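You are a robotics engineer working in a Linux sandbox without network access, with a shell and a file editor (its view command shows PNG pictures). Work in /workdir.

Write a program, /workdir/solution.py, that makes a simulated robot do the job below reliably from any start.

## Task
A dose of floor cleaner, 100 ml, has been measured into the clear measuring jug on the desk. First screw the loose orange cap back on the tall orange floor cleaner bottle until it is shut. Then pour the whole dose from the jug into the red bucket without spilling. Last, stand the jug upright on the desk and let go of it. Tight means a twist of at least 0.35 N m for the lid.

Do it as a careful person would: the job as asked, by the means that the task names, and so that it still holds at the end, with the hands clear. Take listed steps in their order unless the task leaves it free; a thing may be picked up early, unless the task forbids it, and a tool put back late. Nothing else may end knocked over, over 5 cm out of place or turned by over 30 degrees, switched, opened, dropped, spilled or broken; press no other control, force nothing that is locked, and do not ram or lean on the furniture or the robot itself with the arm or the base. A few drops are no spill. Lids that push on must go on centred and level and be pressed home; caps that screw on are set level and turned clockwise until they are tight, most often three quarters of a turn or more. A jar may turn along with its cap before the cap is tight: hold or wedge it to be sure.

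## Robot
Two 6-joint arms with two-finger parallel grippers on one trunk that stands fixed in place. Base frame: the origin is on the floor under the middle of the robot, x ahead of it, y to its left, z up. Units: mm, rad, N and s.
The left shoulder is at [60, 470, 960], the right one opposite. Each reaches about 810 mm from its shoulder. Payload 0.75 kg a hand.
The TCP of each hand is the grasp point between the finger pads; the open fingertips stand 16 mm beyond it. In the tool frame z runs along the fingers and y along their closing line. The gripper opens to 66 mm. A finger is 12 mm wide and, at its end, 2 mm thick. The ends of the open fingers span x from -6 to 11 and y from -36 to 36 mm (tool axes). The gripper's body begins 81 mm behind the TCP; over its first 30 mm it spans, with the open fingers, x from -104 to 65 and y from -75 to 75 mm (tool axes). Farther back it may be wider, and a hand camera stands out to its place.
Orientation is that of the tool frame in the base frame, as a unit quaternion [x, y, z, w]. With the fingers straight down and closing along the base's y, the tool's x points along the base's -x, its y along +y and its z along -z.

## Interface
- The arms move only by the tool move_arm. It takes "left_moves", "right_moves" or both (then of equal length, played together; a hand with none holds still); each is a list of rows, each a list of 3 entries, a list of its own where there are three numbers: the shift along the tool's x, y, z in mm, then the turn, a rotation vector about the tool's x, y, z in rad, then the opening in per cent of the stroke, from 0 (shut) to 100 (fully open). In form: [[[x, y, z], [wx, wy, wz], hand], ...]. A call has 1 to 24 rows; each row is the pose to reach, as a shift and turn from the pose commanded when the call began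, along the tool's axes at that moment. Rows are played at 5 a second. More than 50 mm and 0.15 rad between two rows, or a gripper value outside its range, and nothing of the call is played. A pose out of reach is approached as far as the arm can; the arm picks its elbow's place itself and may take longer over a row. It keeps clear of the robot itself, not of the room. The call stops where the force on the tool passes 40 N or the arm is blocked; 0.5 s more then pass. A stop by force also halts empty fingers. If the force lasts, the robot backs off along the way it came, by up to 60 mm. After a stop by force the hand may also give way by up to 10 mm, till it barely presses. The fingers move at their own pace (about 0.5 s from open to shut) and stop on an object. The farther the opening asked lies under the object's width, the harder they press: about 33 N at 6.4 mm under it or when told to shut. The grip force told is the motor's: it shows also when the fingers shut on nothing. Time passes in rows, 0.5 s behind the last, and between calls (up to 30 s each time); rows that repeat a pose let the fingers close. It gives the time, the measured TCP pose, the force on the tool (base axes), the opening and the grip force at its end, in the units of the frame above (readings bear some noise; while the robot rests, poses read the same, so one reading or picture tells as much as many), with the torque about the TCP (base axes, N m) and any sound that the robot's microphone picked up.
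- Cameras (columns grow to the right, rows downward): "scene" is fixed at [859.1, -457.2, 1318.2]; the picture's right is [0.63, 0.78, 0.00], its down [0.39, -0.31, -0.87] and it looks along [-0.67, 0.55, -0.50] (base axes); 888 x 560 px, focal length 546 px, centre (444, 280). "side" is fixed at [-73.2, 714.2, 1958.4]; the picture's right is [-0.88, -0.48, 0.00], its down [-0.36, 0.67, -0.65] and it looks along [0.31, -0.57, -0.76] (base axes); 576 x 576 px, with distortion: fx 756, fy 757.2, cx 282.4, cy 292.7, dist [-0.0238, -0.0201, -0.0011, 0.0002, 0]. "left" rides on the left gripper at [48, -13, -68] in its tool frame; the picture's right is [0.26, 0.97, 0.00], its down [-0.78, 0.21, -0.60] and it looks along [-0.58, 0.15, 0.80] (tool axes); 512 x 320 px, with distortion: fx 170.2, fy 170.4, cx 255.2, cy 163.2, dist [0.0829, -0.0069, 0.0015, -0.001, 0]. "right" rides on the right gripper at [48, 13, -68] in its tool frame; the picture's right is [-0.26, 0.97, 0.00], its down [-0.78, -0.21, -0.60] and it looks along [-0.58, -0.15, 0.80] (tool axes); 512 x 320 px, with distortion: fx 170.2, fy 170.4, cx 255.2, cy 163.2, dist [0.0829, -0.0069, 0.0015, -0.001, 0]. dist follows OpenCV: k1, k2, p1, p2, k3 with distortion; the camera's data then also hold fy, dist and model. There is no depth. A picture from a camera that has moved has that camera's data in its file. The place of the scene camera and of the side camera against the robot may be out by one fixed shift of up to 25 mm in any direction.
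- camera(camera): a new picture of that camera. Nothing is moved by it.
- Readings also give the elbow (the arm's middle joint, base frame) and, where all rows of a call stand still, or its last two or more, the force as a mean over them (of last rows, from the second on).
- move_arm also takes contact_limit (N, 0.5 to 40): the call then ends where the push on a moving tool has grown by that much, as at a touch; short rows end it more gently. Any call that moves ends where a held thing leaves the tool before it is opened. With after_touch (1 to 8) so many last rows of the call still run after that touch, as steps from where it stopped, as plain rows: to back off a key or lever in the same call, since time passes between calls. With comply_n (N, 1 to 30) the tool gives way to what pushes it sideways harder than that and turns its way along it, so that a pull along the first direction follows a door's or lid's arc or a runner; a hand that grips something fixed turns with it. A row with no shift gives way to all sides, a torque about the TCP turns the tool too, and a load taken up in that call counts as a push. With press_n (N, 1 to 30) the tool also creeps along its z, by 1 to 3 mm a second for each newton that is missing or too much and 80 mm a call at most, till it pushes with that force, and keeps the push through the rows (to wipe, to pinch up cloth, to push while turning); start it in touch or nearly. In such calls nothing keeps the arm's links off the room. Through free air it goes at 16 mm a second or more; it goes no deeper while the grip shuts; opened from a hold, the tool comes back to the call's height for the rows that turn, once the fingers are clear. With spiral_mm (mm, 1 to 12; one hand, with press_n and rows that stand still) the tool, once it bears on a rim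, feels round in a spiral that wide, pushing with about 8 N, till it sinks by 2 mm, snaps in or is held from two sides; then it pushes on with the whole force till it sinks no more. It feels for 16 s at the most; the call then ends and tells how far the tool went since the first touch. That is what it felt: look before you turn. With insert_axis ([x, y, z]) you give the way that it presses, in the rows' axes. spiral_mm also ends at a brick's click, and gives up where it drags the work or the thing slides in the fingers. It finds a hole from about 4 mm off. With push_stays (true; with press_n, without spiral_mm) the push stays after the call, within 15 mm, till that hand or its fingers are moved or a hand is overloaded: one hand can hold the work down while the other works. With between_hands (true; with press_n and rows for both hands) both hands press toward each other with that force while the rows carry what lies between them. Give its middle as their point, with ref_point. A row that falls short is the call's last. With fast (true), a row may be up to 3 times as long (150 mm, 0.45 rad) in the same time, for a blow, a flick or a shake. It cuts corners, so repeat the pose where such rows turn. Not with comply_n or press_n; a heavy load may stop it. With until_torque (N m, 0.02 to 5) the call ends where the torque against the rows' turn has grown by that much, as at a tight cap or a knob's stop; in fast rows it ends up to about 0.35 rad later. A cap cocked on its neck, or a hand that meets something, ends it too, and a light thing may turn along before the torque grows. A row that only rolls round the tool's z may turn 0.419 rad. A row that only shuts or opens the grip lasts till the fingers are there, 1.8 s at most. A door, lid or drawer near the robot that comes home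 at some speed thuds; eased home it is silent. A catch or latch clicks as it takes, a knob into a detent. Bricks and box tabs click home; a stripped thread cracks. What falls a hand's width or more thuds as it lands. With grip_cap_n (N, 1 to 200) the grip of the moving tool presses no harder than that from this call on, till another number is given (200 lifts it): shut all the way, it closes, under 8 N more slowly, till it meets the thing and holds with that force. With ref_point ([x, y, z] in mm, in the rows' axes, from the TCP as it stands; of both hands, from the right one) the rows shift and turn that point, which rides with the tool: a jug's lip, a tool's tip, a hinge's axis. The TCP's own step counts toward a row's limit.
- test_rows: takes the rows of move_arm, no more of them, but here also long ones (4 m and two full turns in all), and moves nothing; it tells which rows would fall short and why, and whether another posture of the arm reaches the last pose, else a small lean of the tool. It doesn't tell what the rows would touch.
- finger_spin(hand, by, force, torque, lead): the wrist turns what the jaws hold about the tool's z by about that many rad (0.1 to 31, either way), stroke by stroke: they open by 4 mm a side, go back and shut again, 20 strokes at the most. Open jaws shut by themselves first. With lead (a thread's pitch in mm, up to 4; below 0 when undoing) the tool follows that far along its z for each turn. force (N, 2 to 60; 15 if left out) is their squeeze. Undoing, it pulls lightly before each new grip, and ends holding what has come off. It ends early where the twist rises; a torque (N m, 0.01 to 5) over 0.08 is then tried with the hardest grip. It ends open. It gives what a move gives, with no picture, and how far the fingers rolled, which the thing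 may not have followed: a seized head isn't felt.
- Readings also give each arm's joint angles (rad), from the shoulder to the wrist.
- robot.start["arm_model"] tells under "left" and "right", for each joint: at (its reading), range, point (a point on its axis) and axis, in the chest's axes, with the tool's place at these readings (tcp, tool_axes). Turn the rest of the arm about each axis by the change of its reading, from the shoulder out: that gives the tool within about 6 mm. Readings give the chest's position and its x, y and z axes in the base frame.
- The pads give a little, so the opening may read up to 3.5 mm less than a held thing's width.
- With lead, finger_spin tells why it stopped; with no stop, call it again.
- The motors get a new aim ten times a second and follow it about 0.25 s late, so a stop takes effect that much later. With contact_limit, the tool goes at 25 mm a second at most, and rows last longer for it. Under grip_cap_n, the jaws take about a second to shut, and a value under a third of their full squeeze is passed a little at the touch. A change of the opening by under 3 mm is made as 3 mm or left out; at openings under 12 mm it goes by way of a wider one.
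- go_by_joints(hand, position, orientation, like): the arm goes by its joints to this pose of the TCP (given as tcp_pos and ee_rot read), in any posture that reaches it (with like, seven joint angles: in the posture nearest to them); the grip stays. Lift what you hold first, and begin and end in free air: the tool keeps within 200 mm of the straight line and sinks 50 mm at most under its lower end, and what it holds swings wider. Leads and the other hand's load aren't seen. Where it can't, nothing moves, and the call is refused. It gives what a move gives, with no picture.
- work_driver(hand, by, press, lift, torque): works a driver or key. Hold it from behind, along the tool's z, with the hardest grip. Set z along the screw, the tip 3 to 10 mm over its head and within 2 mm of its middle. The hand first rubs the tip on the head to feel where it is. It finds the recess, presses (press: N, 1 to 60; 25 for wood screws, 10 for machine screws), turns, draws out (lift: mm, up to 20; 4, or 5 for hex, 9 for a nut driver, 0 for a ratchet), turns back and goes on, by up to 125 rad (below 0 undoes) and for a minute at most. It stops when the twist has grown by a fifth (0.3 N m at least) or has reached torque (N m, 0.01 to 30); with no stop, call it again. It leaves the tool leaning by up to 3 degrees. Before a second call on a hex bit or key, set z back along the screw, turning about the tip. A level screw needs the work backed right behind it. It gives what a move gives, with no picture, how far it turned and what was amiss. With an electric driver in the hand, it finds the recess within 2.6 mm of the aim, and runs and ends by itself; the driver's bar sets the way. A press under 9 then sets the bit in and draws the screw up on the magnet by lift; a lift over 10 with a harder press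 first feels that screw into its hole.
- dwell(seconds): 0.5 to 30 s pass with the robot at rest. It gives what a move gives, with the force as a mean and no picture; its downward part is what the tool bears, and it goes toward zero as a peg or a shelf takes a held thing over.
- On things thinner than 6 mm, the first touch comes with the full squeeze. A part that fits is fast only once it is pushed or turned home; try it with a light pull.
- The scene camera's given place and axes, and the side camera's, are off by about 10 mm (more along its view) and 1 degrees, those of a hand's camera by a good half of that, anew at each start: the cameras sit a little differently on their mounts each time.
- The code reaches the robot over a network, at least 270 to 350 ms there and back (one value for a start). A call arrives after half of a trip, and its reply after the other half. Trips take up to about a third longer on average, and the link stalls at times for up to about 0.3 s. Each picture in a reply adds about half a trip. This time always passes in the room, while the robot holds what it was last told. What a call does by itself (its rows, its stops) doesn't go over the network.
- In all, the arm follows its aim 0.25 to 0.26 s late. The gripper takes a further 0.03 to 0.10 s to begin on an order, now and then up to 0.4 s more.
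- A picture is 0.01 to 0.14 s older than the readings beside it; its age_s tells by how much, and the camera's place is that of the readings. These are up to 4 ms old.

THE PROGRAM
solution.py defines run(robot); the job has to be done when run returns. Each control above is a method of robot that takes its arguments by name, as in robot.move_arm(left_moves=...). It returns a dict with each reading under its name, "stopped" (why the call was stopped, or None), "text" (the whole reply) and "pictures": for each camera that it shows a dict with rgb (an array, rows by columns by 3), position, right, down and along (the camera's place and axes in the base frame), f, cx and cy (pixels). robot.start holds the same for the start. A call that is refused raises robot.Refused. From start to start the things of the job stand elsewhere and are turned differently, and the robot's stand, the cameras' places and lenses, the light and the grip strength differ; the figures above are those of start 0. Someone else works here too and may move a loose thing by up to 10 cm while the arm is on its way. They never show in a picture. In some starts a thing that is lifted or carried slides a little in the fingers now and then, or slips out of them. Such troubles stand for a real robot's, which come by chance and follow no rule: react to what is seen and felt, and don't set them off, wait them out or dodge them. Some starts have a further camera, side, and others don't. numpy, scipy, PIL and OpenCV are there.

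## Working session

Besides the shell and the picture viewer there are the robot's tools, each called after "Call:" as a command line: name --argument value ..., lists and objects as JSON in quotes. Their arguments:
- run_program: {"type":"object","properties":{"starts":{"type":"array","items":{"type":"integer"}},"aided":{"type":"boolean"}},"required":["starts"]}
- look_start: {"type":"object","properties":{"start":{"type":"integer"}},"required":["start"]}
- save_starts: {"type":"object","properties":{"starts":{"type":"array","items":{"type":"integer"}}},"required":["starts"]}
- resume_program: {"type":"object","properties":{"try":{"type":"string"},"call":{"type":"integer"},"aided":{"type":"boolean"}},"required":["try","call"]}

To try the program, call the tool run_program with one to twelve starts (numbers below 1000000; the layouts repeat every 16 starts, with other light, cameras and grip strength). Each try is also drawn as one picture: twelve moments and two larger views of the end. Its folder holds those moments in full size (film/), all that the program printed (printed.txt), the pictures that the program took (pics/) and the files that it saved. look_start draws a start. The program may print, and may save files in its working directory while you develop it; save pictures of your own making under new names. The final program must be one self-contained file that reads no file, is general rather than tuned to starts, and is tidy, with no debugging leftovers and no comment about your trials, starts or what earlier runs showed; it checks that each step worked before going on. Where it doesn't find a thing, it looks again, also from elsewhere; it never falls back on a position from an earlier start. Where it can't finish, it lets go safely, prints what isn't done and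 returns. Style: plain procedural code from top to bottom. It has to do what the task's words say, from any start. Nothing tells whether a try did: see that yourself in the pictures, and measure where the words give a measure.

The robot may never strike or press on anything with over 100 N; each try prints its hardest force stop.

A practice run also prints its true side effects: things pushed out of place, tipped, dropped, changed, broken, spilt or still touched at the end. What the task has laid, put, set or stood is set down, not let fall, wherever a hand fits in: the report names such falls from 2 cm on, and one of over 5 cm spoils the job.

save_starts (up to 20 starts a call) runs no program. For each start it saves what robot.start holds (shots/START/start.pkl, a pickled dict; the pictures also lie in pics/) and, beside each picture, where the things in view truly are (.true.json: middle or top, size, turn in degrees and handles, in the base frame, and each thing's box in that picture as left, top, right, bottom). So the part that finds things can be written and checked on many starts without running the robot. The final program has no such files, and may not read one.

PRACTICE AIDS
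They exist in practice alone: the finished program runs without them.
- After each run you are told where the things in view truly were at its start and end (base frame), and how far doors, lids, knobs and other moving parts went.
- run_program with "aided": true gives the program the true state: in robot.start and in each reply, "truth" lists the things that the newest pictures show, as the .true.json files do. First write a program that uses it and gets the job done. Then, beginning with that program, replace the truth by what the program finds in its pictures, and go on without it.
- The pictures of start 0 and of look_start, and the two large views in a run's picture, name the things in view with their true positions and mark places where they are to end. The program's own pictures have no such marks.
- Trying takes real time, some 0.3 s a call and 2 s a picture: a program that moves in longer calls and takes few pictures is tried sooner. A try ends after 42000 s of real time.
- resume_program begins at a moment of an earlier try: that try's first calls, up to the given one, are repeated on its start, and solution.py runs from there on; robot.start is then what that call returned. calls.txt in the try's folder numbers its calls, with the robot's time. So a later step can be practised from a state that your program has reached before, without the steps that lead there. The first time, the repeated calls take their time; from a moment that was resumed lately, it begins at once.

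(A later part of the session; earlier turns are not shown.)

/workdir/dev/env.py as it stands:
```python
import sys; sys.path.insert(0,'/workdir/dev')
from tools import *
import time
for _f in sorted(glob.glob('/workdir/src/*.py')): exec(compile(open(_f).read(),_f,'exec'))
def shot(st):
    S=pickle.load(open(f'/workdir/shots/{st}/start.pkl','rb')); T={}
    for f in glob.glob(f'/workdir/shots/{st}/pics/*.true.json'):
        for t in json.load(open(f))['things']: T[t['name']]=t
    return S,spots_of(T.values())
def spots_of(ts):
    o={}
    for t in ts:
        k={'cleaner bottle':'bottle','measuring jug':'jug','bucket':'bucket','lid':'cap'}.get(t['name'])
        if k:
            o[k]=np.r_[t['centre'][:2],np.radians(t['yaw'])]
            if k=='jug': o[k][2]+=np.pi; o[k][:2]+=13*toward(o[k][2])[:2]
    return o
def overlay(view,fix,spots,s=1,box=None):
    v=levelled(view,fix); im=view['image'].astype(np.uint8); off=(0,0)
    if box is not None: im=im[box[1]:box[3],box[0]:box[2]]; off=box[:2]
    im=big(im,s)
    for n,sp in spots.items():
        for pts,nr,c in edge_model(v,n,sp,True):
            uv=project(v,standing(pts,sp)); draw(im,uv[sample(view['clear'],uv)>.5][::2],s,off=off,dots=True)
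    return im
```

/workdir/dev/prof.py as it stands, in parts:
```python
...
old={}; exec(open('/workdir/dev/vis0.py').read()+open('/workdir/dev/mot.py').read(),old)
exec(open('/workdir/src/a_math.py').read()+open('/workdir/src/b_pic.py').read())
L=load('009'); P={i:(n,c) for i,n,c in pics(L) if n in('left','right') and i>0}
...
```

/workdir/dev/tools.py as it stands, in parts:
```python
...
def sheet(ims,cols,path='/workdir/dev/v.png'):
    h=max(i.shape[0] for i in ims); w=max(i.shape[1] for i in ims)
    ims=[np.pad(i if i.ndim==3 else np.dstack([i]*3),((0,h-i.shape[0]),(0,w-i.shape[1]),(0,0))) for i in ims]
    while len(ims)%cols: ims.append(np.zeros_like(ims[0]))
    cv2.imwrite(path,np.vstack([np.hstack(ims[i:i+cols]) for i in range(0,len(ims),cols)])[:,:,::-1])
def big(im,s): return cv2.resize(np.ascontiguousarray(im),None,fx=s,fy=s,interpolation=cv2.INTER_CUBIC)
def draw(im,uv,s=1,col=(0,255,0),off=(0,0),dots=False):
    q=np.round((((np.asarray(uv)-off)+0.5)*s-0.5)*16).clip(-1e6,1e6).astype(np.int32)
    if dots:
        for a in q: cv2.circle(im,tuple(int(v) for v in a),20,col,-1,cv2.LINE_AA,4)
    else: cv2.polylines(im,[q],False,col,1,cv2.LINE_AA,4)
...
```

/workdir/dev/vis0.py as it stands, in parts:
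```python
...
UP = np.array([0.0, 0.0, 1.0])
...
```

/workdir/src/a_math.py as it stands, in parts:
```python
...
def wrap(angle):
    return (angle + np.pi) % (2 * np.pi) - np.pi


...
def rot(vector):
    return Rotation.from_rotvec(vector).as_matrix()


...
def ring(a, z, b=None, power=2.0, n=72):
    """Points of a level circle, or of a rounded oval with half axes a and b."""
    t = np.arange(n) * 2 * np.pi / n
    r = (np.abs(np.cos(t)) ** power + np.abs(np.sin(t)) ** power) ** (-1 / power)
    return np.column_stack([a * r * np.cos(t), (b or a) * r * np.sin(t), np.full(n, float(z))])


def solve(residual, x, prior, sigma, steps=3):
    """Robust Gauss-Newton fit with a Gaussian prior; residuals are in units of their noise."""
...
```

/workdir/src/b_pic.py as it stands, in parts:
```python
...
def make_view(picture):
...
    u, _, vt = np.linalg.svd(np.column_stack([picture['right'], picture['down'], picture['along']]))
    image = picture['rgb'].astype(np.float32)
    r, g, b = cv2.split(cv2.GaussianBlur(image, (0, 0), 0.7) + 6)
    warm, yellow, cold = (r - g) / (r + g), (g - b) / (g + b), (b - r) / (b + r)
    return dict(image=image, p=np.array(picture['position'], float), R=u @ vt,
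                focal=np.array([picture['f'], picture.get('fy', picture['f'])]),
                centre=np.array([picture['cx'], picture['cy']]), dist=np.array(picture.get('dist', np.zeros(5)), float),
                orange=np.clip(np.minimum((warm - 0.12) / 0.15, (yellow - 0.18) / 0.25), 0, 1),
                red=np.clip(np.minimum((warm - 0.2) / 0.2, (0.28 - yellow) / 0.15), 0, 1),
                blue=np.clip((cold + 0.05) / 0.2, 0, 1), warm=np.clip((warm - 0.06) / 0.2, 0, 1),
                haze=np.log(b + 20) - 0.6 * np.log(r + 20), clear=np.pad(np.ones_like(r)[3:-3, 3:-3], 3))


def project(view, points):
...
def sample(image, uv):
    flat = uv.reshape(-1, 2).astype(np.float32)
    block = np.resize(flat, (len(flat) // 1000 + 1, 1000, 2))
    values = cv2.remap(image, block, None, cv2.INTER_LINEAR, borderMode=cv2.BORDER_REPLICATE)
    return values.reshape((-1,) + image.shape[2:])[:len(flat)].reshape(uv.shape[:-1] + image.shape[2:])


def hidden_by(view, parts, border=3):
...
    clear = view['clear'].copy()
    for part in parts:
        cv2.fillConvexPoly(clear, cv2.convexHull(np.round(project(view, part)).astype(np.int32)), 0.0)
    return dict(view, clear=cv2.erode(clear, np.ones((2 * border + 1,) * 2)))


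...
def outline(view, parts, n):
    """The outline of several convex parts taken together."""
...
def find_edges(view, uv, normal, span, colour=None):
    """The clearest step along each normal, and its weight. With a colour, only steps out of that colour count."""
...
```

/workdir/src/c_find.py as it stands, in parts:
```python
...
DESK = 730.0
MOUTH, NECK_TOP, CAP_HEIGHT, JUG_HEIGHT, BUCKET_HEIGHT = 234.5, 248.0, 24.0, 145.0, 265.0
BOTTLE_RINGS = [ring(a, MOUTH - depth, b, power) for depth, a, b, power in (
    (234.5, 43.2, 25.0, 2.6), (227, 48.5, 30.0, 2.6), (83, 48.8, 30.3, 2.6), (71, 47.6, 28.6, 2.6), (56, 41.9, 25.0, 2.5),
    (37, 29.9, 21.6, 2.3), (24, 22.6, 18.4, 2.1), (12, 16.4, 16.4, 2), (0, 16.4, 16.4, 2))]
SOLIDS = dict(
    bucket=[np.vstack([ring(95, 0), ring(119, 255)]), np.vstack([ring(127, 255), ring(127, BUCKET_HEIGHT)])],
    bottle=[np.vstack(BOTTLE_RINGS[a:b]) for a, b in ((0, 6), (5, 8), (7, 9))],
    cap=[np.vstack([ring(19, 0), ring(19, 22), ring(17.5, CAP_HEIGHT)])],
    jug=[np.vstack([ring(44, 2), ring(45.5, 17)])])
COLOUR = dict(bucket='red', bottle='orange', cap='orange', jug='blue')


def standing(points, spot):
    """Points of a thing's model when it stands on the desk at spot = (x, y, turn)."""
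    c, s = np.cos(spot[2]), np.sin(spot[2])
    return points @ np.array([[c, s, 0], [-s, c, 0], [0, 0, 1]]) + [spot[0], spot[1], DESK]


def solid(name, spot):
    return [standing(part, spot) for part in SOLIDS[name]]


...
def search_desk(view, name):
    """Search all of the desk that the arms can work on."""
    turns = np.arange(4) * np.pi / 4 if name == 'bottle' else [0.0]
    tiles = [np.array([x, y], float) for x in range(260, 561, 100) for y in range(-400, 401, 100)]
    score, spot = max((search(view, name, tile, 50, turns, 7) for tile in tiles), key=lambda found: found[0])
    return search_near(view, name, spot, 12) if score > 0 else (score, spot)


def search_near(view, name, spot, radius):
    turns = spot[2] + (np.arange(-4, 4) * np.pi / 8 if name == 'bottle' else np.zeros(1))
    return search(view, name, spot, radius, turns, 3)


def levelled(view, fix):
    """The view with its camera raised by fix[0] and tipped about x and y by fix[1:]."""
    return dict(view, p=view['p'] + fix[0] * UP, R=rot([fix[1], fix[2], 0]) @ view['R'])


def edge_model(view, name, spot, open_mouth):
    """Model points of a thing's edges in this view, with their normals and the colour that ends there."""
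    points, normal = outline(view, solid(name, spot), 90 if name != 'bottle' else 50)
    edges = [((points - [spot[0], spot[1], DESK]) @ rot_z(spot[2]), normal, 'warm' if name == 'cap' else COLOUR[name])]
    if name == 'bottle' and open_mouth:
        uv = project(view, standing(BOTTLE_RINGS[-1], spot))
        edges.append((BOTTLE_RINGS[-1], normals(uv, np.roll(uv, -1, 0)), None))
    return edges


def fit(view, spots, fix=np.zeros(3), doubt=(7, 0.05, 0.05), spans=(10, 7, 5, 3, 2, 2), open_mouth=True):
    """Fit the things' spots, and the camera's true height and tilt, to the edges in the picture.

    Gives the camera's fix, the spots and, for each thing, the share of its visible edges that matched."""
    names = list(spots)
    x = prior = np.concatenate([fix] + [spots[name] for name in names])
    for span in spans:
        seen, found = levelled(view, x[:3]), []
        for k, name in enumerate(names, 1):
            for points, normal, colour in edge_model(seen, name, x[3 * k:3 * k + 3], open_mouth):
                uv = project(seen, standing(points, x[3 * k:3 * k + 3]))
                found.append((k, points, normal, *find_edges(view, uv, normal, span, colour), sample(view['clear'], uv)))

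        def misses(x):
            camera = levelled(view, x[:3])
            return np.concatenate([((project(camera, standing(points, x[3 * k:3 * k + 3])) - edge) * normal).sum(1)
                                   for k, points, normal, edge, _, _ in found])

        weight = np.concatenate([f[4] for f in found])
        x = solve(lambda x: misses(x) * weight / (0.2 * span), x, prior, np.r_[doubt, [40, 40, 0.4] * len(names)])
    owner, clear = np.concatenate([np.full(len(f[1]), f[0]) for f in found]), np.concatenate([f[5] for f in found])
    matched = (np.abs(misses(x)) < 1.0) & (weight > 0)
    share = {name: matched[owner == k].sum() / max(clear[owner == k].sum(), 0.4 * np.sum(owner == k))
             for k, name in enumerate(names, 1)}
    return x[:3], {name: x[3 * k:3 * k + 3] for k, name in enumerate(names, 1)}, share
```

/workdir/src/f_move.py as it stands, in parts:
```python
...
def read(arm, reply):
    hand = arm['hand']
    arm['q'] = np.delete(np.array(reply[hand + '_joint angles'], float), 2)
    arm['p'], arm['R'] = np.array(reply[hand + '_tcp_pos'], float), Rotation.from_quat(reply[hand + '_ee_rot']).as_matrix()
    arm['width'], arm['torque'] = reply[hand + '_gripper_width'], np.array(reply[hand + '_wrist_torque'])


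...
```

View /workdir/dev/v.png

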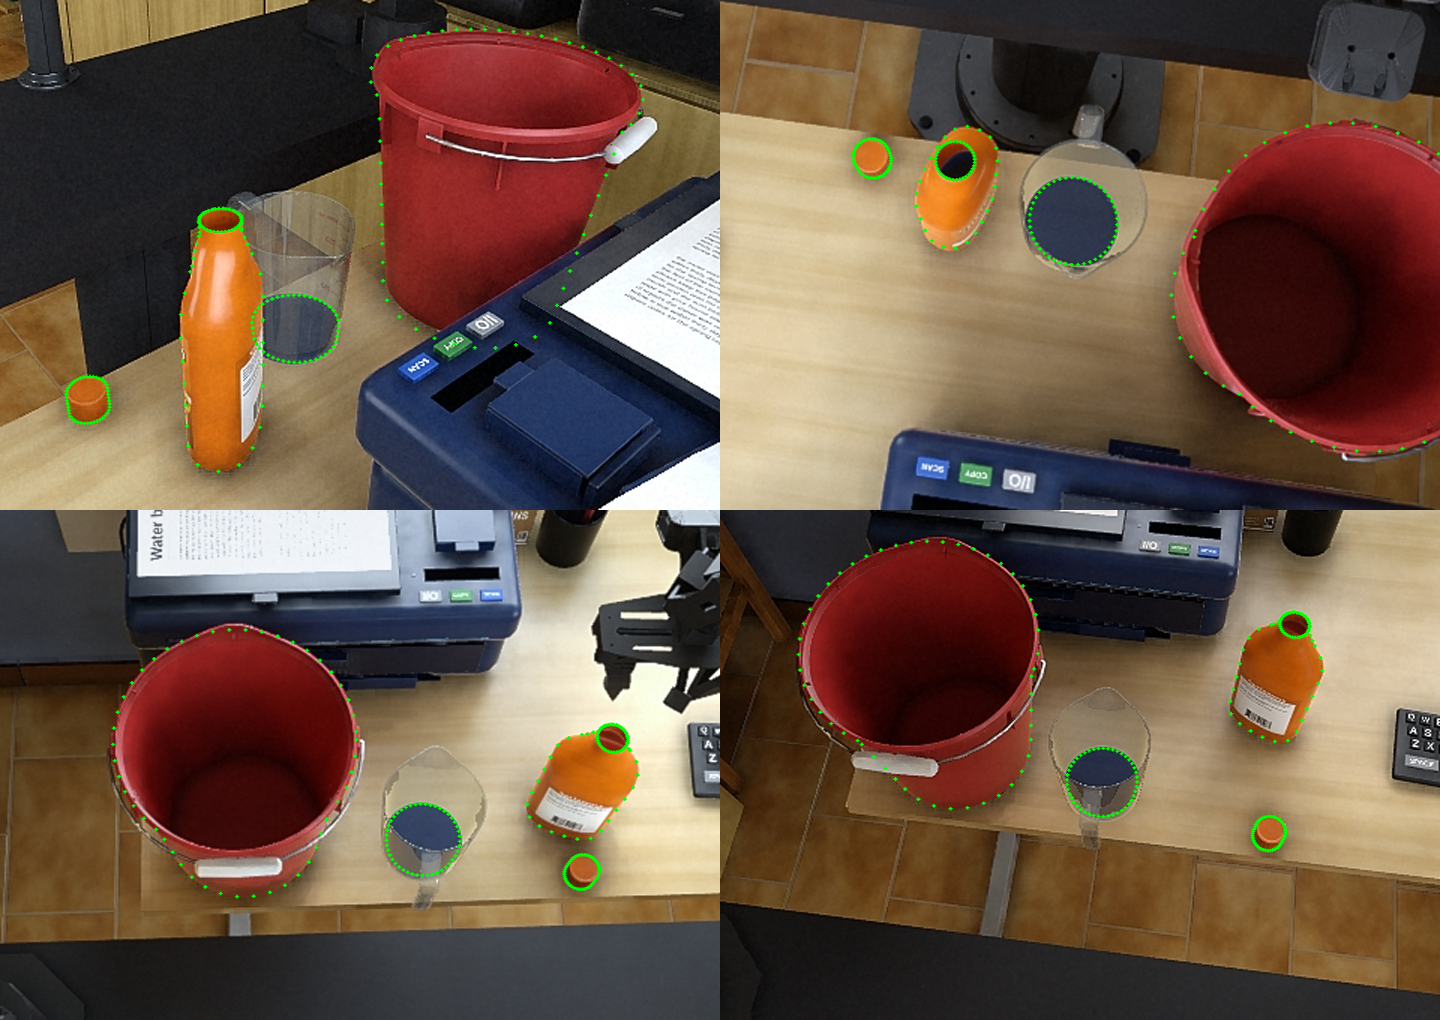

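```bash
cd /workdir; cat > dev/calib.py <<'E'
exec(open('/workdir/dev/env.py').read())
D=[]
for st in range(16):
    S,T=shot(st); v=make_view(S['pictures']['scene']); sp={}
    for n in ('bucket','bottle','jug'): sp[n]=search_near(v,n,T[n],45)[1]
    fix,sp,q=fit(v,sp,doubt=(15,.015,.015))
    D.append((v,T,np.r_[T['bottle'][:2]-sp['bottle'][:2],fix,0]))
print([round(np.degrees(d[1]['bucket'][2])) for d in D])
# shape: bucket r0,r1,rim, dzrim, offx, offy ; jug r0, r1, h, off ; bottle scale
s=np.array([95,119,127,0,0,0,44,45.5,17,0,1.]); s0=s.copy(); X=np.array([d[2] for d in D])
def models(s):
    return dict(bucket=[np.vstack([ring(s[0],0),ring(s[1],255)])+[s[4],s[5],0],np.vstack([ring(s[2],255+s[3]),ring(s[2],265+s[3])])+[s[4],s[5],0]],
      jug=[np.vstack([ring(s[6],2),ring(s[7],s[8])])+[s[9],0,0]], bottle=[p*s[10] for p in SOLIDS['bottle']])
def cam(v,x): return dict(v,p=v['p']+x[:3],R=rot(x[3:])@v['R'])
for span in (5,5,4,3,3,2,2,2):
    obs=[]; M=models(s); dM=[models(s+d) for d in np.eye(len(s))]
    for (v,T,_),x in zip(D,X):
        c=cam(v,x); o=[]
        for n in M:
            pts,nr=outline(c,[standing(p,T[n]) for p in M[n]],90); uv=project(c,pts); e,w=find_edges(v,uv,nr,span,COLOUR[n])
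            allp=standing(np.vstack(M[n]),T[n]); k=np.linalg.norm(pts[:,None]-allp,axis=2).argmin(1)
            J=np.stack([standing(np.vstack(d[n]),T[n])[k]-allp[k] for d in dM],-1); o.append((pts,J,nr,e,w))
        obs.append([np.concatenate(a) for a in zip(*o)])
    sc=s.copy()
    res=lambda z:np.concatenate([((project(cam(d[0],x),p+J@(z[:11]-sc))-e)*nr).sum(1)*w/(0.25*span) for d,x,(p,J,nr,e,w) in zip(D,z[11:].reshape(-1,6),obs)])
    z=solve(res,np.r_[s,X.ravel()],np.r_[s0,np.zeros(96)],np.r_[5,5,5,2,5,5,3,3,4,3,.05,np.tile([15,15,15,.012,.012,.012],16)])
    s=z[:11]; X=z[11:].reshape(-1,6)
print(s, np.median(np.abs(res(z))), X.mean(0), X.std(0))
E
python3 dev/calib.py
```

```text
[99, -179, -90, -88, -90, -179, 180, -90, -97, -90, -90, -90, -90, 5, -87, -90]
[ 97.05 119.   130.21  -4.66  -1.05  -1.17  46.17  48.47  17.49   1.72   1.01] 0.3856321827513397 [-4.77 -0.88 -1.66 -0.   -0.    0.01] [14.51 13.48 14.08  0.01  0.01  0.01]
```

```bash
cd /workdir; python3 - <<'E'
s=open('src/c_find.py').read()
s=s.replace("np.vstack([ring(95, 0), ring(119, 255)]), np.vstack([ring(127, 255), ring(127, BUCKET_HEIGHT)])","np.vstack([ring(97, 0), ring(119, 252)]), np.vstack([ring(129.5, 252), ring(129.5, 262)])")
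s=s.replace("ring(44, 2), ring(45.5, 17)","ring(46.2, 2), ring(48.4, 17.5)")
s=s.replace("= 234.5, 248.0","= 236.0, 248.0").replace("(234.5, 43.2, 25.0, 2.6), (227, 48.5, 30.0, 2.6), (83, 48.8, 30.3, 2.6), (71, 47.6, 28.6, 2.6), (56, 41.9, 25.0, 2.5)","(236, 43.5, 25.2, 2.6), (228, 48.9, 30.2, 2.6), (84, 49.2, 30.5, 2.6), (71, 47.9, 28.8, 2.6), (56, 42.2, 25.2, 2.5)").replace("(37, 29.9, 21.6, 2.3), (24, 22.6, 18.4, 2.1), (12, 16.4, 16.4, 2), (0, 16.4, 16.4, 2)","(37, 30.1, 21.8, 2.3), (24, 22.7, 18.5, 2.1), (12, 16.5, 16.5, 2), (0, 16.5, 16.5, 2)")
open('src/c_find.py','w').write(s)
s=open('dev/env.py').read().replace('13*toward','14.7*toward'); open('dev/env.py','w').write(s)
E
cat > /tmp/a.py <<'E'
exec(open('/workdir/dev/env.py').read())
ims=[];acc=[]
g=np.arange(-120,120,1.0); G=np.stack(np.meshgrid(g,g),-1); G=np.dstack([G,np.full(G.shape[:2],145.)])
for st in range(16):
    S,T=shot(st); v=make_view(S['pictures']['scene']); sp={}
    for n in ('bucket','bottle','jug'): sp[n]=search_near(v,n,T[n],45)[1]
    fix,sp,q=fit(v,sp,doubt=(15,.015,.015)); print(st,fix*[1,57,57],{k:round(float(a),2) for k,a in q.items()},end=' ')
    c=levelled(v,fix); uv=project(c,standing(G,np.r_[sp['jug'][:2],T['jug'][2]]))
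    h=sample(v['haze'],uv); h=np.clip((h-np.median(h))*300+128,0,255).astype(np.uint8); acc.append(h)
    if st in (2,4,5,7,9,11,12,14): ims.append(sample(v['image'],uv).astype(np.uint8)); ims.append(np.dstack([h]*3))
m=big(np.dstack([np.median(acc,0).astype(np.uint8)]*3),1)
a=np.radians(np.arange(0,361,4)); r=60+12*np.clip(1-np.abs(wrap(a))/0.6,0,1)**1.5
m2=m.copy(); draw(m2,np.c_[r*np.cos(a),r*np.sin(a)]+120)
sheet(ims+[m,m2],6)
E
python3 /tmp/a.py
```

```text
0 [-3.49 -0.37 -0.57] {'bucket': 0.52, 'bottle': 0.9, 'jug': 0.73} 1 [-1.64 -0.08 -0.57] {'bucket': 0.78, 'bottle': 0.81, 'jug': 0.81} 2 [-4.66 -1.25  0.92] {'bucket': 0.79, 'bottle': 0.84, 'jug': 0.7} 3 [-19.34  -0.95   0.9 ] {'bucket': 0.74, 'bottle': 0.95, 'jug': 0.8} 4 [-8.86 -0.34 -0.38] {'bucket': 0.77, 'bottle': 0.96, 'jug': 0.51} 5 [11.44 -1.19 -0.52] {'bucket': 0.82, 'bottle': 0.95, 'jug': 0.9} 6 [0.03 0.25 0.78] {'bucket': 0.76, 'bottle': 0.91, 'jug': 0.82} 7 [-23.42   0.04   0.37] {'bucket': 0.68, 'bottle': 0.96, 'jug': 0.72} 8 [16.64 -0.3   0.04] {'bucket': 0.69, 'bottle': 0.92, 'jug': 0.78} 9 [-5.17 -0.24  0.63] {'bucket': 0.69, 'bottle': 0.99, 'jug': 0.5} 10 [11.07  0.6  -0.92] {'bucket': 0.69, 'bottle': 0.89, 'jug': 0.52} 11 [20.27  1.02  0.06] {'bucket': 0.7, 'bottle': 1.0, 'jug': 0.99} 12 [-20.87   0.42  -0.29] {'bucket': 0.72, 'bottle': 0.99, 'jug': 0.44} 13 [-12.47   0.41  -0.04] {'bucket': 0.49, 'bottle': 0.99, 'jug': 0.9} 14 [-23.47  -0.51   0.48] {'bucket': 0.63, 'bottle': 1.0, 'jug': 0.99} 15 [ 0.35 -0.19 -0.37] {'bucket': 0.81, 'bottle': 0.93, 'jug': 0.68} 
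```

View /workdir/dev/v.png

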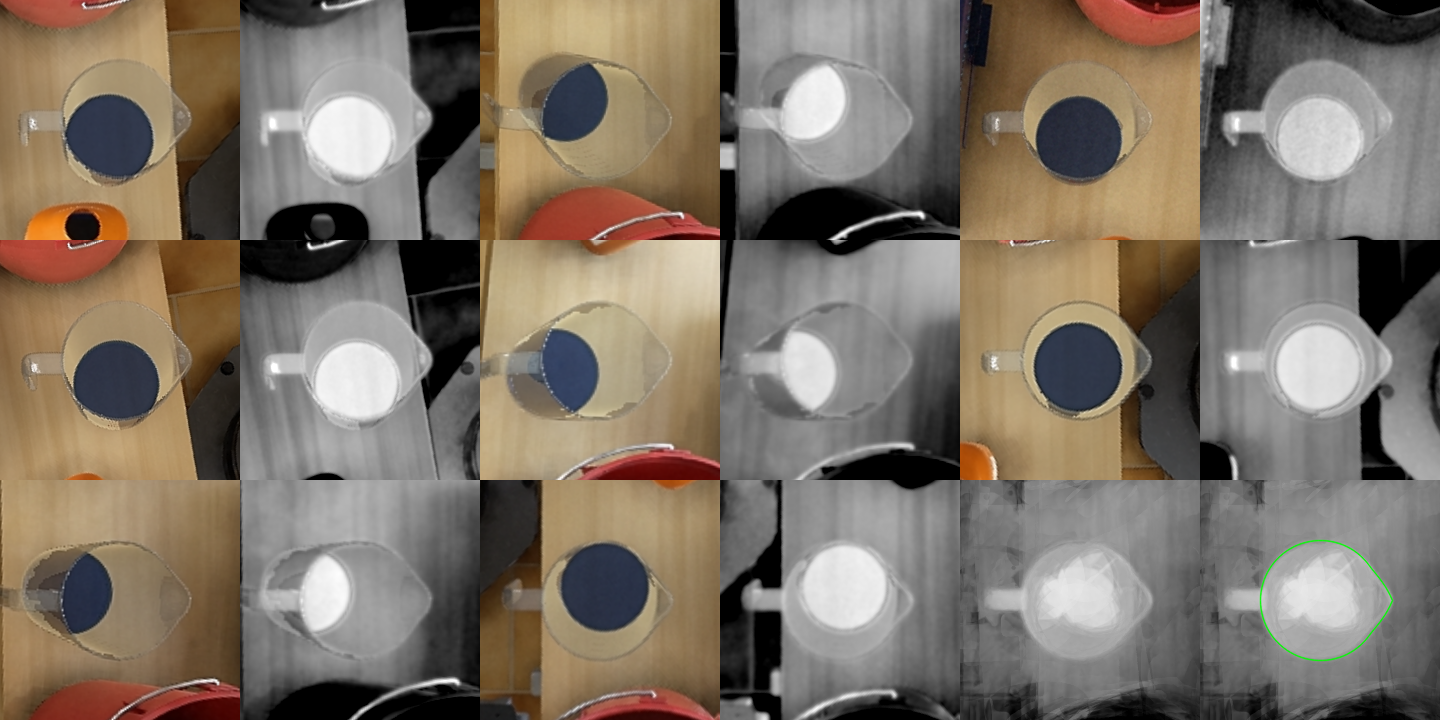

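```bash
cd /workdir; python3 - <<'E'
s=open('src/b_pic.py').read()
s=s.replace("blue=np.clip((cold + 0.05) / 0.2, 0, 1), warm","blue=np.interp(cold, [-0.25, -0.05, 0.15], [0, 0.4, 1]).astype(np.float32),\n                warm")
open('src/b_pic.py','w').write(s)
s=open('src/c_find.py').read()
s=s.replace("""'warm' if name == 'cap' else COLOUR[name])]""","""EDGE_COLOUR[name])]""")
s=s.replace("""COLOUR = dict(bucket='red', bottle='orange', cap='orange', jug='blue')
""","""SOLIDS.update(shut=[*SOLIDS['bottle'][:2], SOLIDS['cap'][0] + CAP_SEAT * UP], held=SOLIDS['cap'])
THINGS = ('bucket', 'bottle', 'cap', 'jug')
COLOUR = dict(bucket='red', bottle='orange', cap='orange', jug='blue', shut='orange', held='warm')
EDGE_COLOUR = dict(COLOUR, cap='warm', held=None)
""")
s=s.replace("MOUTH, NECK_TOP, CAP_HEIGHT, JUG_HEIGHT, BUCKET_HEIGHT = 236.0, 248.0, 24.0, 145.0, 265.0","""MOUTH, NECK_TOP, CAP_SEAT = 236.0, 248.0, 231.0
CAP_HEIGHT, JUG_HEIGHT, BUCKET_HEIGHT = 24.0, 145.0, 265.0""")
s=s.replace("if name == 'bottle' else [0.0]","if name in OVAL else [0.0]").replace("if name == 'bottle' else np.zeros(1)","if name in OVAL else np.zeros(1)").replace("90 if name != 'bottle' else 50","50 if name in OVAL else 90")
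s=s.replace("THINGS = ('bucket', 'bottle', 'cap', 'jug')","OVAL = ('bottle', 'shut')")
s=s.replace(", open_mouth=True","").replace(", open_mouth)",")").replace(" and open_mouth","")
s+='''def handle_direction(view, spot):
    """The heading of the jug's spout, from the faint haze of its handle and spout, and how clear that is."""
    bar = np.array([[-r, 0, z] for r, z in ((67, 133), (72, 133), (77, 133), (82, 132), (87, 130), (91, 126), (94, 121))])
    middle = np.vstack([bar + [0, 5, 0], bar - [0, 5, 0], [[64, 0, 145], [66, 0, 145], [68, 0, 145]]])
    beside = np.vstack([bar, bar, [[62, 0, 145], [64, 0, 145], [66, 0, 145]]])
    turns = np.radians(np.arange(0, 360, 2))
    uv = project(view, np.array([[standing(points, (*spot[:2], turn)) for turn in turns]
                                 for points in (middle, beside + [0, 17, 0], beside - [0, 17, 0])]))
    haze, clear = sample(view['haze'], uv), sample(view['clear'], uv).min(0)
    left, right = haze[0] - haze[1], haze[0] - haze[2]
    on_liquid = sample(view['blue'], uv[1:]).min(0) > 0.7
    ridge = np.where(on_liquid, np.minimum(np.abs(left), np.abs(right)) * (left * right > 0), np.minimum(left, right))
    score = (np.clip(ridge / 0.08, -0.3, 1) * clear).mean(1)
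    apart = wrap(turns - turns[score.argmax()])
    weight = np.maximum(score - 0.7 * score.max(), 0) * (np.abs(apart) < 0.25) + 1e-9 * (apart == 0)
    return turns[score.argmax()] + apart @ weight / weight.sum(), score.max() - score[np.abs(apart) > 0.35].max()


def find_things(view, guesses, radius, doubt):
    """Find the things named in guesses, each near its guess, or anywhere on the desk if it has none.

    Gives the camera's fix and the spots of those found. The jug's spot gets its heading only where that is clear."""
    spots, rest = {}, view
    for name in sorted(guesses, key=lambda name: name in ('cap', 'jug')):
        seen = rest if name in ('cap', 'jug') else view
        score, spot = search_desk(seen, name) if guesses[name] is None else search_near(seen, name, guesses[name], radius)
        if score > 0.42:
            spots[name] = spot
            rest = rest if name in ('cap', 'jug') else hidden_by(rest, solid(name, spot), 1)
    fix = np.zeros(3)
    while spots:
        fix, fitted, share = fit(view, spots, doubt=doubt)
        worst = min(share, key=share.get)
        if share[worst] > 0.35:
            spots = fitted
            break
        del spots[worst]
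    if 'jug' in spots:
        turn, clearness = handle_direction(levelled(view, fix), spots['jug'])
        spots['jug'][2] = turn if clearness > 0.2 else np.nan
    return fix, spots


'''
open('src/c_find.py','w').write(s)
s=open('dev/env.py').read().replace('edge_model(v,n,sp,True)','edge_model(v,n,sp)'); open('dev/env.py','w').write(s)
E
cat > /tmp/a.py <<'E'
exec(open('/workdir/dev/env.py').read())
for st in range(16):
    S,T=shot(st); out=[]
    for cam in ('scene','side'):
        v=make_view(S['pictures'][cam]); fix,sp=find_things(v,dict.fromkeys(('bucket','bottle','cap','jug')),0,(15,.015,.015))
        if 'jug' in sp: t,c=handle_direction(levelled(v,fix),sp['jug']); hd='%4.0f %.2f'%(np.degrees(wrap(t-T['jug'][2])),c)
        else: hd='-'
        out.append(' '.join(f"{n[:3]}{np.round((sp[n]-T.get(n,0))[:2]).astype(int)}" for n in sp)+' '+hd)
    print(st,' | '.join(out))
S,T=shot(0); v=make_view(S['pictures']['scene']); old={}; exec(open('/workdir/dev/vis0.py').read(),old)
print(old['on_plane'](old['make_view'](S['pictures']['scene']),[[297,212],[318,210],[310,313],[0,470],[520,262]],833))
E
python3 /tmp/a.py
```

```text
0 buc[-3 -1] bot[-3 -1] cap[ 314 -230] jug[-3  0]   -2 0.13 | buc[-11  25] bot[-14  29] cap[ 309 -201] jug[-10  26]    2 0.52
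1 buc[ 2 -9] bot[ 0 -9] cap[ 322 -187] jug[ 2 -8]    0 0.38 | buc[ -4 -20] bot[ -2 -22] cap[ 317 -200] jug[ -3 -20]   -3 0.15
2 buc[  4 -14] bot[  4 -11] cap[ 373 -145] jug[  3 -15]   -1 0.60 | buc[ 3 15] bot[-4 20] cap[ 367 -111] jug[-2 18]   -4 0.15
3 buc[10  6] bot[11  6] cap[ 330 -176] jug[11  5]   -0 0.35 | buc[10  5] bot[16 12] cap[ 336 -168] jug[15  7]  -50 0.03
4 buc[-1  9] bot[-3  9] cap[ 365 -121] jug[-2  9]   -1 0.60 | buc[-6 28] bot[-4 24] cap[ 365 -104] -
5 buc[ 20 -20] bot[ 17 -21] cap[ 335 -201] jug[ 18 -21]   -1 0.52 | buc[23 16] bot[20 16] jug[23 21]   -1 0.12
6 buc[17 -3] bot[14 -4] cap[ 283 -234] jug[13 -4]   -0 0.40 | buc[12  0] bot[10  6] cap[ 281 -226] -
7 buc[-9  0] bot[-12   0] cap[ 308 -130] jug[-11   1]   -1 0.57 | buc[-20   7] bot[-17   5] cap[ 301 -127] -
8 buc[  5 -30] bot[  6 -29] cap[ 328 -161] jug[  7 -31]    0 0.29 | buc[ -5 -15] bot[ -4 -14] cap[ 314 -144] -
9 buc[ 19 -12] bot[ 6 -9] cap[ 277 -238] - | bot[  5 -14] cap[ 276 -246] -
10 buc[-26  -9] bot[-28 -10] cap[ 291 -189] jug[-27  -9]    1 0.07 | buc[-16   5] bot[-23  11] cap[ 300 -172] jug[-19   7]   90 0.18
11 buc[11 25] bot[13 25] cap[ 332 -155] jug[12 25]   -0 0.65 | buc[-5 25] bot[-4 30] cap[ 319 -156] jug[-2 23]  -51 0.45
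12 buc[ 13 -15] bot[  6 -15] cap[ 377 -193] jug[ 10 -15]   -0 0.47 | buc[3 3] bot[5 8] cap[ 377 -177] -
13 buc[10 -6] bot[8 2] cap[ 278 -228] jug[10 -1]   -1 0.46 | buc[ 7 -1] bot[12  3] cap[ 282 -228] -
14 buc[ 19 -12] bot[ 19 -13] jug[ 18 -14]    1 0.62 | buc[12 -2] bot[12 -1] cap[ 331 -133] -
15 buc[-19  14] bot[-21  14] cap[ 299 -167] jug[-20  14]    1 0.30 | buc[-13  16] bot[-8 19] cap[ 312 -161] jug[-10  17]   -1 0.74
[[-249.97    9.26  833.  ]
 [-230.55   52.    833.  ]
 [ 149.28 -161.28  833.  ]
 [ 221.53 -575.79  833.  ]
 [ 239.29  228.78  833.  ]]
```

```bash
cd /workdir && ls -la . src dev runs && cat src/a_math.py src/b_pic.py
```

```text
.:
total 52
drwxr-xr-x  8 agent agent  4096 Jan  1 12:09 .
drwxr-xr-x 22 root  root   4096 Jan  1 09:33 ..
drwxr-xr-x  2 agent agent  4096 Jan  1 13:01 dev
drwxr-xr-x  2 agent agent  4096 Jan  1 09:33 pics
drwxr-xr-x 13 agent agent  4096 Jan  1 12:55 runs
drwxr-xr-x 18 agent agent  4096 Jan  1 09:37 shots
-rw-r--r--  1 agent agent 17365 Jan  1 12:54 solution.py
drwxr-xr-x  2 agent agent  4096 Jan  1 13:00 src
drwxr-xr-x  3 agent agent  4096 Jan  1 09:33 start0

dev:
total 12604
drwxr-xr-x 2 agent agent    4096 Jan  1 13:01 .
drwxr-xr-x 8 agent agent    4096 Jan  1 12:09 ..
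-rw-r--r-- 1 agent agent    2738 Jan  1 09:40 base.py
-rw-r--r-- 1 agent agent    1839 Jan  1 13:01 calib.py
-rw-r--r-- 1 agent agent     739 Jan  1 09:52 db.py
-rw-r--r-- 1 agent agent    1001 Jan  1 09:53 db2.py
-rw-r--r-- 1 agent agent    1396 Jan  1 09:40 e1.py
-rw-r--r-- 1 agent agent    1586 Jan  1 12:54 e10.py
-rw-r--r-- 1 agent agent    1366 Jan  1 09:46 e2.py
-rw-r--r-- 1 agent agent    1226 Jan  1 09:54 e3.py
-rw-r--r-- 1 agent agent     611 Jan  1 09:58 e4.py
-rw-r--r-- 1 agent agent     460 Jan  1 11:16 e5.py
-rw-r--r-- 1 agent agent    1009 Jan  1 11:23 e6.py
-rw-r--r-- 1 agent agent     894 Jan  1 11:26 e7.py
-rw-r--r-- 1 agent agent    2036 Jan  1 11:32 e8.py
-rw-r--r-- 1 agent agent    2047 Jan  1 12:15 e9.py
-rw-r--r-- 1 agent agent    1127 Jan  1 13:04 env.py
-rw-r--r-- 1 agent agent    2863 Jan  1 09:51 fing.py
-rw-r--r-- 1 agent agent    1276 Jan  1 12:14 log.py
-rw-r--r-- 1 agent agent    7844 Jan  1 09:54 mot.py
-rw-r--r-- 1 agent agent    3745 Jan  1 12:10 prof.py
-rw-r--r-- 1 agent agent 2920903 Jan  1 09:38 scene0.png
-rw-r--r-- 1 agent agent 2943234 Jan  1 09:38 scene1.png
-rw-r--r-- 1 agent agent 2854398 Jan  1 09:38 scene2.png
-rw-r--r-- 1 agent agent 2890050 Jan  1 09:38 scene3.png
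-rw-r--r-- 1 agent agent    1980 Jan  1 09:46 tools.py
-rw-r--r-- 1 agent agent 1183645 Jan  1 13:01 v.png
-rw-r--r-- 1 agent agent    5245 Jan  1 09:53 vis0.py

runs:
total 52
drwxr-xr-x 13 agent agent 4096 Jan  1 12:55 .
drwxr-xr-x  8 agent agent 4096 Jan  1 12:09 ..
drwxr-xr-x  4 agent agent 4096 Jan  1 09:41 002_start1
drwxr-xr-x  4 agent agent 4096 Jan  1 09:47 003_start1
drwxr-xr-x  4 agent agent 4096 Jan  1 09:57 004_start1
drwxr-xr-x  4 agent agent 4096 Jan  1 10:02 005_start1
drwxr-xr-x  4 agent agent 4096 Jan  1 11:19 006_start1
drwxr-xr-x  4 agent agent 4096 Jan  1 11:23 007_start1
drwxr-xr-x  4 agent agent 4096 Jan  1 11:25 008_start1
drwxr-xr-x  4 agent agent 4096 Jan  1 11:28 009_start1
drwxr-xr-x  4 agent agent 4096 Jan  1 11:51 010_start1
drwxr-xr-x  4 agent agent 4096 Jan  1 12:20 011_start1
drwxr-xr-x  4 agent agent 4096 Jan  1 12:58 012_start1

src:
total 40
drwxr-xr-x 2 agent agent 4096 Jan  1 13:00 .
drwxr-xr-x 8 agent agent 4096 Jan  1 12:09 ..
-rw-r--r-- 1 agent agent 1920 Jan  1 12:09 a_math.py
-rw-r--r-- 1 agent agent 4592 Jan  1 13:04 b_pic.py
-rw-r--r-- 1 agent agent 7826 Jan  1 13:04 c_find.py
-rw-r--r-- 1 agent agent 4408 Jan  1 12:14 d_kin.py
-rw-r--r-- 1 agent agent 4009 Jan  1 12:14 f_move.py
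"""Screw the cap on the cleaner bottle, pour the jug into the bucket and stand the jug back on the desk.

Lengths are in mm and angles in rad. A pose is a pair (position, rotation matrix) in the base frame.
"""
import cv2
import numpy as np
from scipy.spatial.transform import Rotation

UP = np.array([0.0, 0.0, 1.0])


# ---------------------------------------------------------------- small geometry

def unit(v):
    return np.asarray(v, float) / np.maximum(np.linalg.norm(v, axis=-1, keepdims=True), 1e-9)


def wrap(angle):
    return (angle + np.pi) % (2 * np.pi) - np.pi


def heading(v):
    return np.arctan2(v[..., 1], v[..., 0])


def toward(angle):
    return np.array([np.cos(angle), np.sin(angle), 0.0])


def at_height(p, z):
    return np.array([p[0], p[1], z], float)


def rot(vector):
    return Rotation.from_rotvec(vector).as_matrix()


def rot_vector(R):
    return Rotation.from_matrix(R).as_rotvec()


def rot_y(angle):
    return rot(np.multiply.outer(angle, [0.0, 1.0, 0.0]))


def rot_z(angle):
    return rot(np.multiply.outer(angle, UP))


def ring(a, z, b=None, power=2.0, n=72):
    """Points of a level circle, or of a rounded oval with half axes a and b."""
    t = np.arange(n) * 2 * np.pi / n
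    r = (np.abs(np.cos(t)) ** power + np.abs(np.sin(t)) ** power) ** (-1 / power)
    return np.column_stack([a * r * np.cos(t), (b or a) * r * np.sin(t), np.full(n, float(z))])


def solve(residual, x, prior, sigma, steps=3):
    """Robust Gauss-Newton fit with a Gaussian prior; residuals are in units of their noise."""
    x, sigma = np.array(x, float), np.asarray(sigma, float)
    for _ in range(steps):
        r = residual(x)
        J = np.column_stack([(residual(x + 1e-3 * d) - r) * 1e3 for d in np.diag(sigma)])
        w = 1 / (1 + (r / 2) ** 2)
        x = x - sigma * np.linalg.solve(J.T @ (J * w[:, None]) + np.eye(len(x)), J.T @ (w * r) + (x - prior) / sigma)
    return x


# ---------------------------------------------------------------- pictures

def make_view(picture):
    """A picture with its camera model and maps of how orange, red and blue each pixel is."""
    u, _, vt = np.linalg.svd(np.column_stack([picture['right'], picture['down'], picture['along']]))
    image = picture['rgb'].astype(np.float32)
    r, g, b = cv2.split(cv2.GaussianBlur(image, (0, 0), 0.7) + 6)
    warm, yellow, cold = (r - g) / (r + g), (g - b) / (g + b), (b - r) / (b + r)
    return dict(image=image, p=np.array(picture['position'], float), R=u @ vt,
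                focal=np.array([picture['f'], picture.get('fy', picture['f'])]),
                centre=np.array([picture['cx'], picture['cy']]), dist=np.array(picture.get('dist', np.zeros(5)), float),
                orange=np.clip(np.minimum((warm - 0.12) / 0.15, (yellow - 0.18) / 0.25), 0, 1),
                red=np.clip(np.minimum((warm - 0.2) / 0.2, (0.28 - yellow) / 0.15), 0, 1),
                blue=np.interp(cold, [-0.25, -0.05, 0.15], [0, 0.4, 1]).astype(np.float32),
                warm=np.clip((warm - 0.06) / 0.2, 0, 1),
                haze=np.log(b + 20) - 0.6 * np.log(r + 20), clear=np.pad(np.ones_like(r)[3:-3, 3:-3], 3))


def project(view, points):
    X = (points - view['p']) @ view['R']
    depth = np.maximum(X[..., 2], 0.35 * np.hypot(X[..., 0], X[..., 1]) + 1e-6)
    x, y = X[..., 0] / depth, X[..., 1] / depth
    k1, k2, p1, p2, k3 = view['dist']
    q = np.minimum(x * x + y * y, 4)
    s = 1 + q * (k1 + q * (k2 + q * k3))
    return view['centre'] + view['focal'] * np.stack([x * s + 2 * p1 * x * y + p2 * (q + 2 * x * x),
                                                      y * s + 2 * p2 * x * y + p1 * (q + 2 * y * y)], -1)


def sample(image, uv):
    flat = uv.reshape(-1, 2).astype(np.float32)
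    block = np.resize(flat, (len(flat) // 1000 + 1, 1000, 2))
    values = cv2.remap(image, block, None, cv2.INTER_LINEAR, borderMode=cv2.BORDER_REPLICATE)
    return values.reshape((-1,) + image.shape[2:])[:len(flat)].reshape(uv.shape[:-1] + image.shape[2:])


def hidden_by(view, parts, border=3):
    """The view with whatever lies behind these convex parts marked as not clear."""
    clear = view['clear'].copy()
    for part in parts:
        cv2.fillConvexPoly(clear, cv2.convexHull(np.round(project(view, part)).astype(np.int32)), 0.0)
    return dict(view, clear=cv2.erode(clear, np.ones((2 * border + 1,) * 2)))


def normals(uv, ahead):
    along = unit(ahead - uv)
    return np.stack([along[..., 1], -along[..., 0]], -1)


def hull(view, points, n):
    """n evenly spread points on the convex outline of a solid, and their outward normals in the picture."""
    uv = project(view, points)
    k = cv2.convexHull(uv.astype(np.float32), returnPoints=False, clockwise=False)[:, 0]
    k = np.r_[k, k[0]]
    length = np.r_[0, np.cumsum(np.linalg.norm(np.diff(uv[k], axis=0), axis=1) + 1e-9)]
    s = (np.arange(n) + 0.5) / n * length[-1]
    i = np.searchsorted(length, s) - 1
    share = ((s - length[i]) / (length[i + 1] - length[i]))[:, None]
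    return points[k[i]] * (1 - share) + points[k[i + 1]] * share, normals(uv[k[i]], uv[k[i + 1]])


def outline(view, parts, n):
    """The outline of several convex parts taken together."""
    hulls = [hull(view, part, n) for part in parts]
    points, normal = np.vstack([h[0] for h in hulls]), np.vstack([h[1] for h in hulls])
    uv = project(view, points)
    depth = ((uv * normal).sum(1) - uv @ normal.T).reshape(len(uv), len(parts), n).min(2)
    outer = depth.max(1) < 0.3
    return points[outer], normal[outer]


def find_edges(view, uv, normal, span, colour=None):
    """The clearest step along each normal, and its weight. With a colour, only steps out of that colour count."""
    t = np.arange(-span - 1.5, span + 1.51, 0.25)
    line = uv[:, None] + normal[:, None] * t[:, None]
    profile = sample(view['image'], line)
    step = np.linalg.norm(profile[:, 2:-10] - profile[:, 10:-2], axis=2)
    if colour:
        inner, outer = (np.maximum(sample(view[colour], line), sample(view[colour], line + d * normal[:, None]))
                        for d in (-2, 2))
        step *= np.clip(3 * (inner[:, :-12] - outer[:, 12:]), 0, 1)
    t = t[6:-6]
    k, top = step.argmax(1), step.max(1)
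    w = np.maximum(step - 0.7 * top[:, None], 0) * (np.abs(t - t[k][:, None]) < 2) + 1e-9
    edge = uv + normal * ((w * t).sum(1) / w.sum(1))[:, None]
    clear = (sample(view['clear'], uv) > 0.9) & (sample(view['clear'], edge) > 0.9)
    return edge, np.clip((top - 6) / 20, 0, 1) * (k > 0) * (k < len(t) - 1) * clear
```

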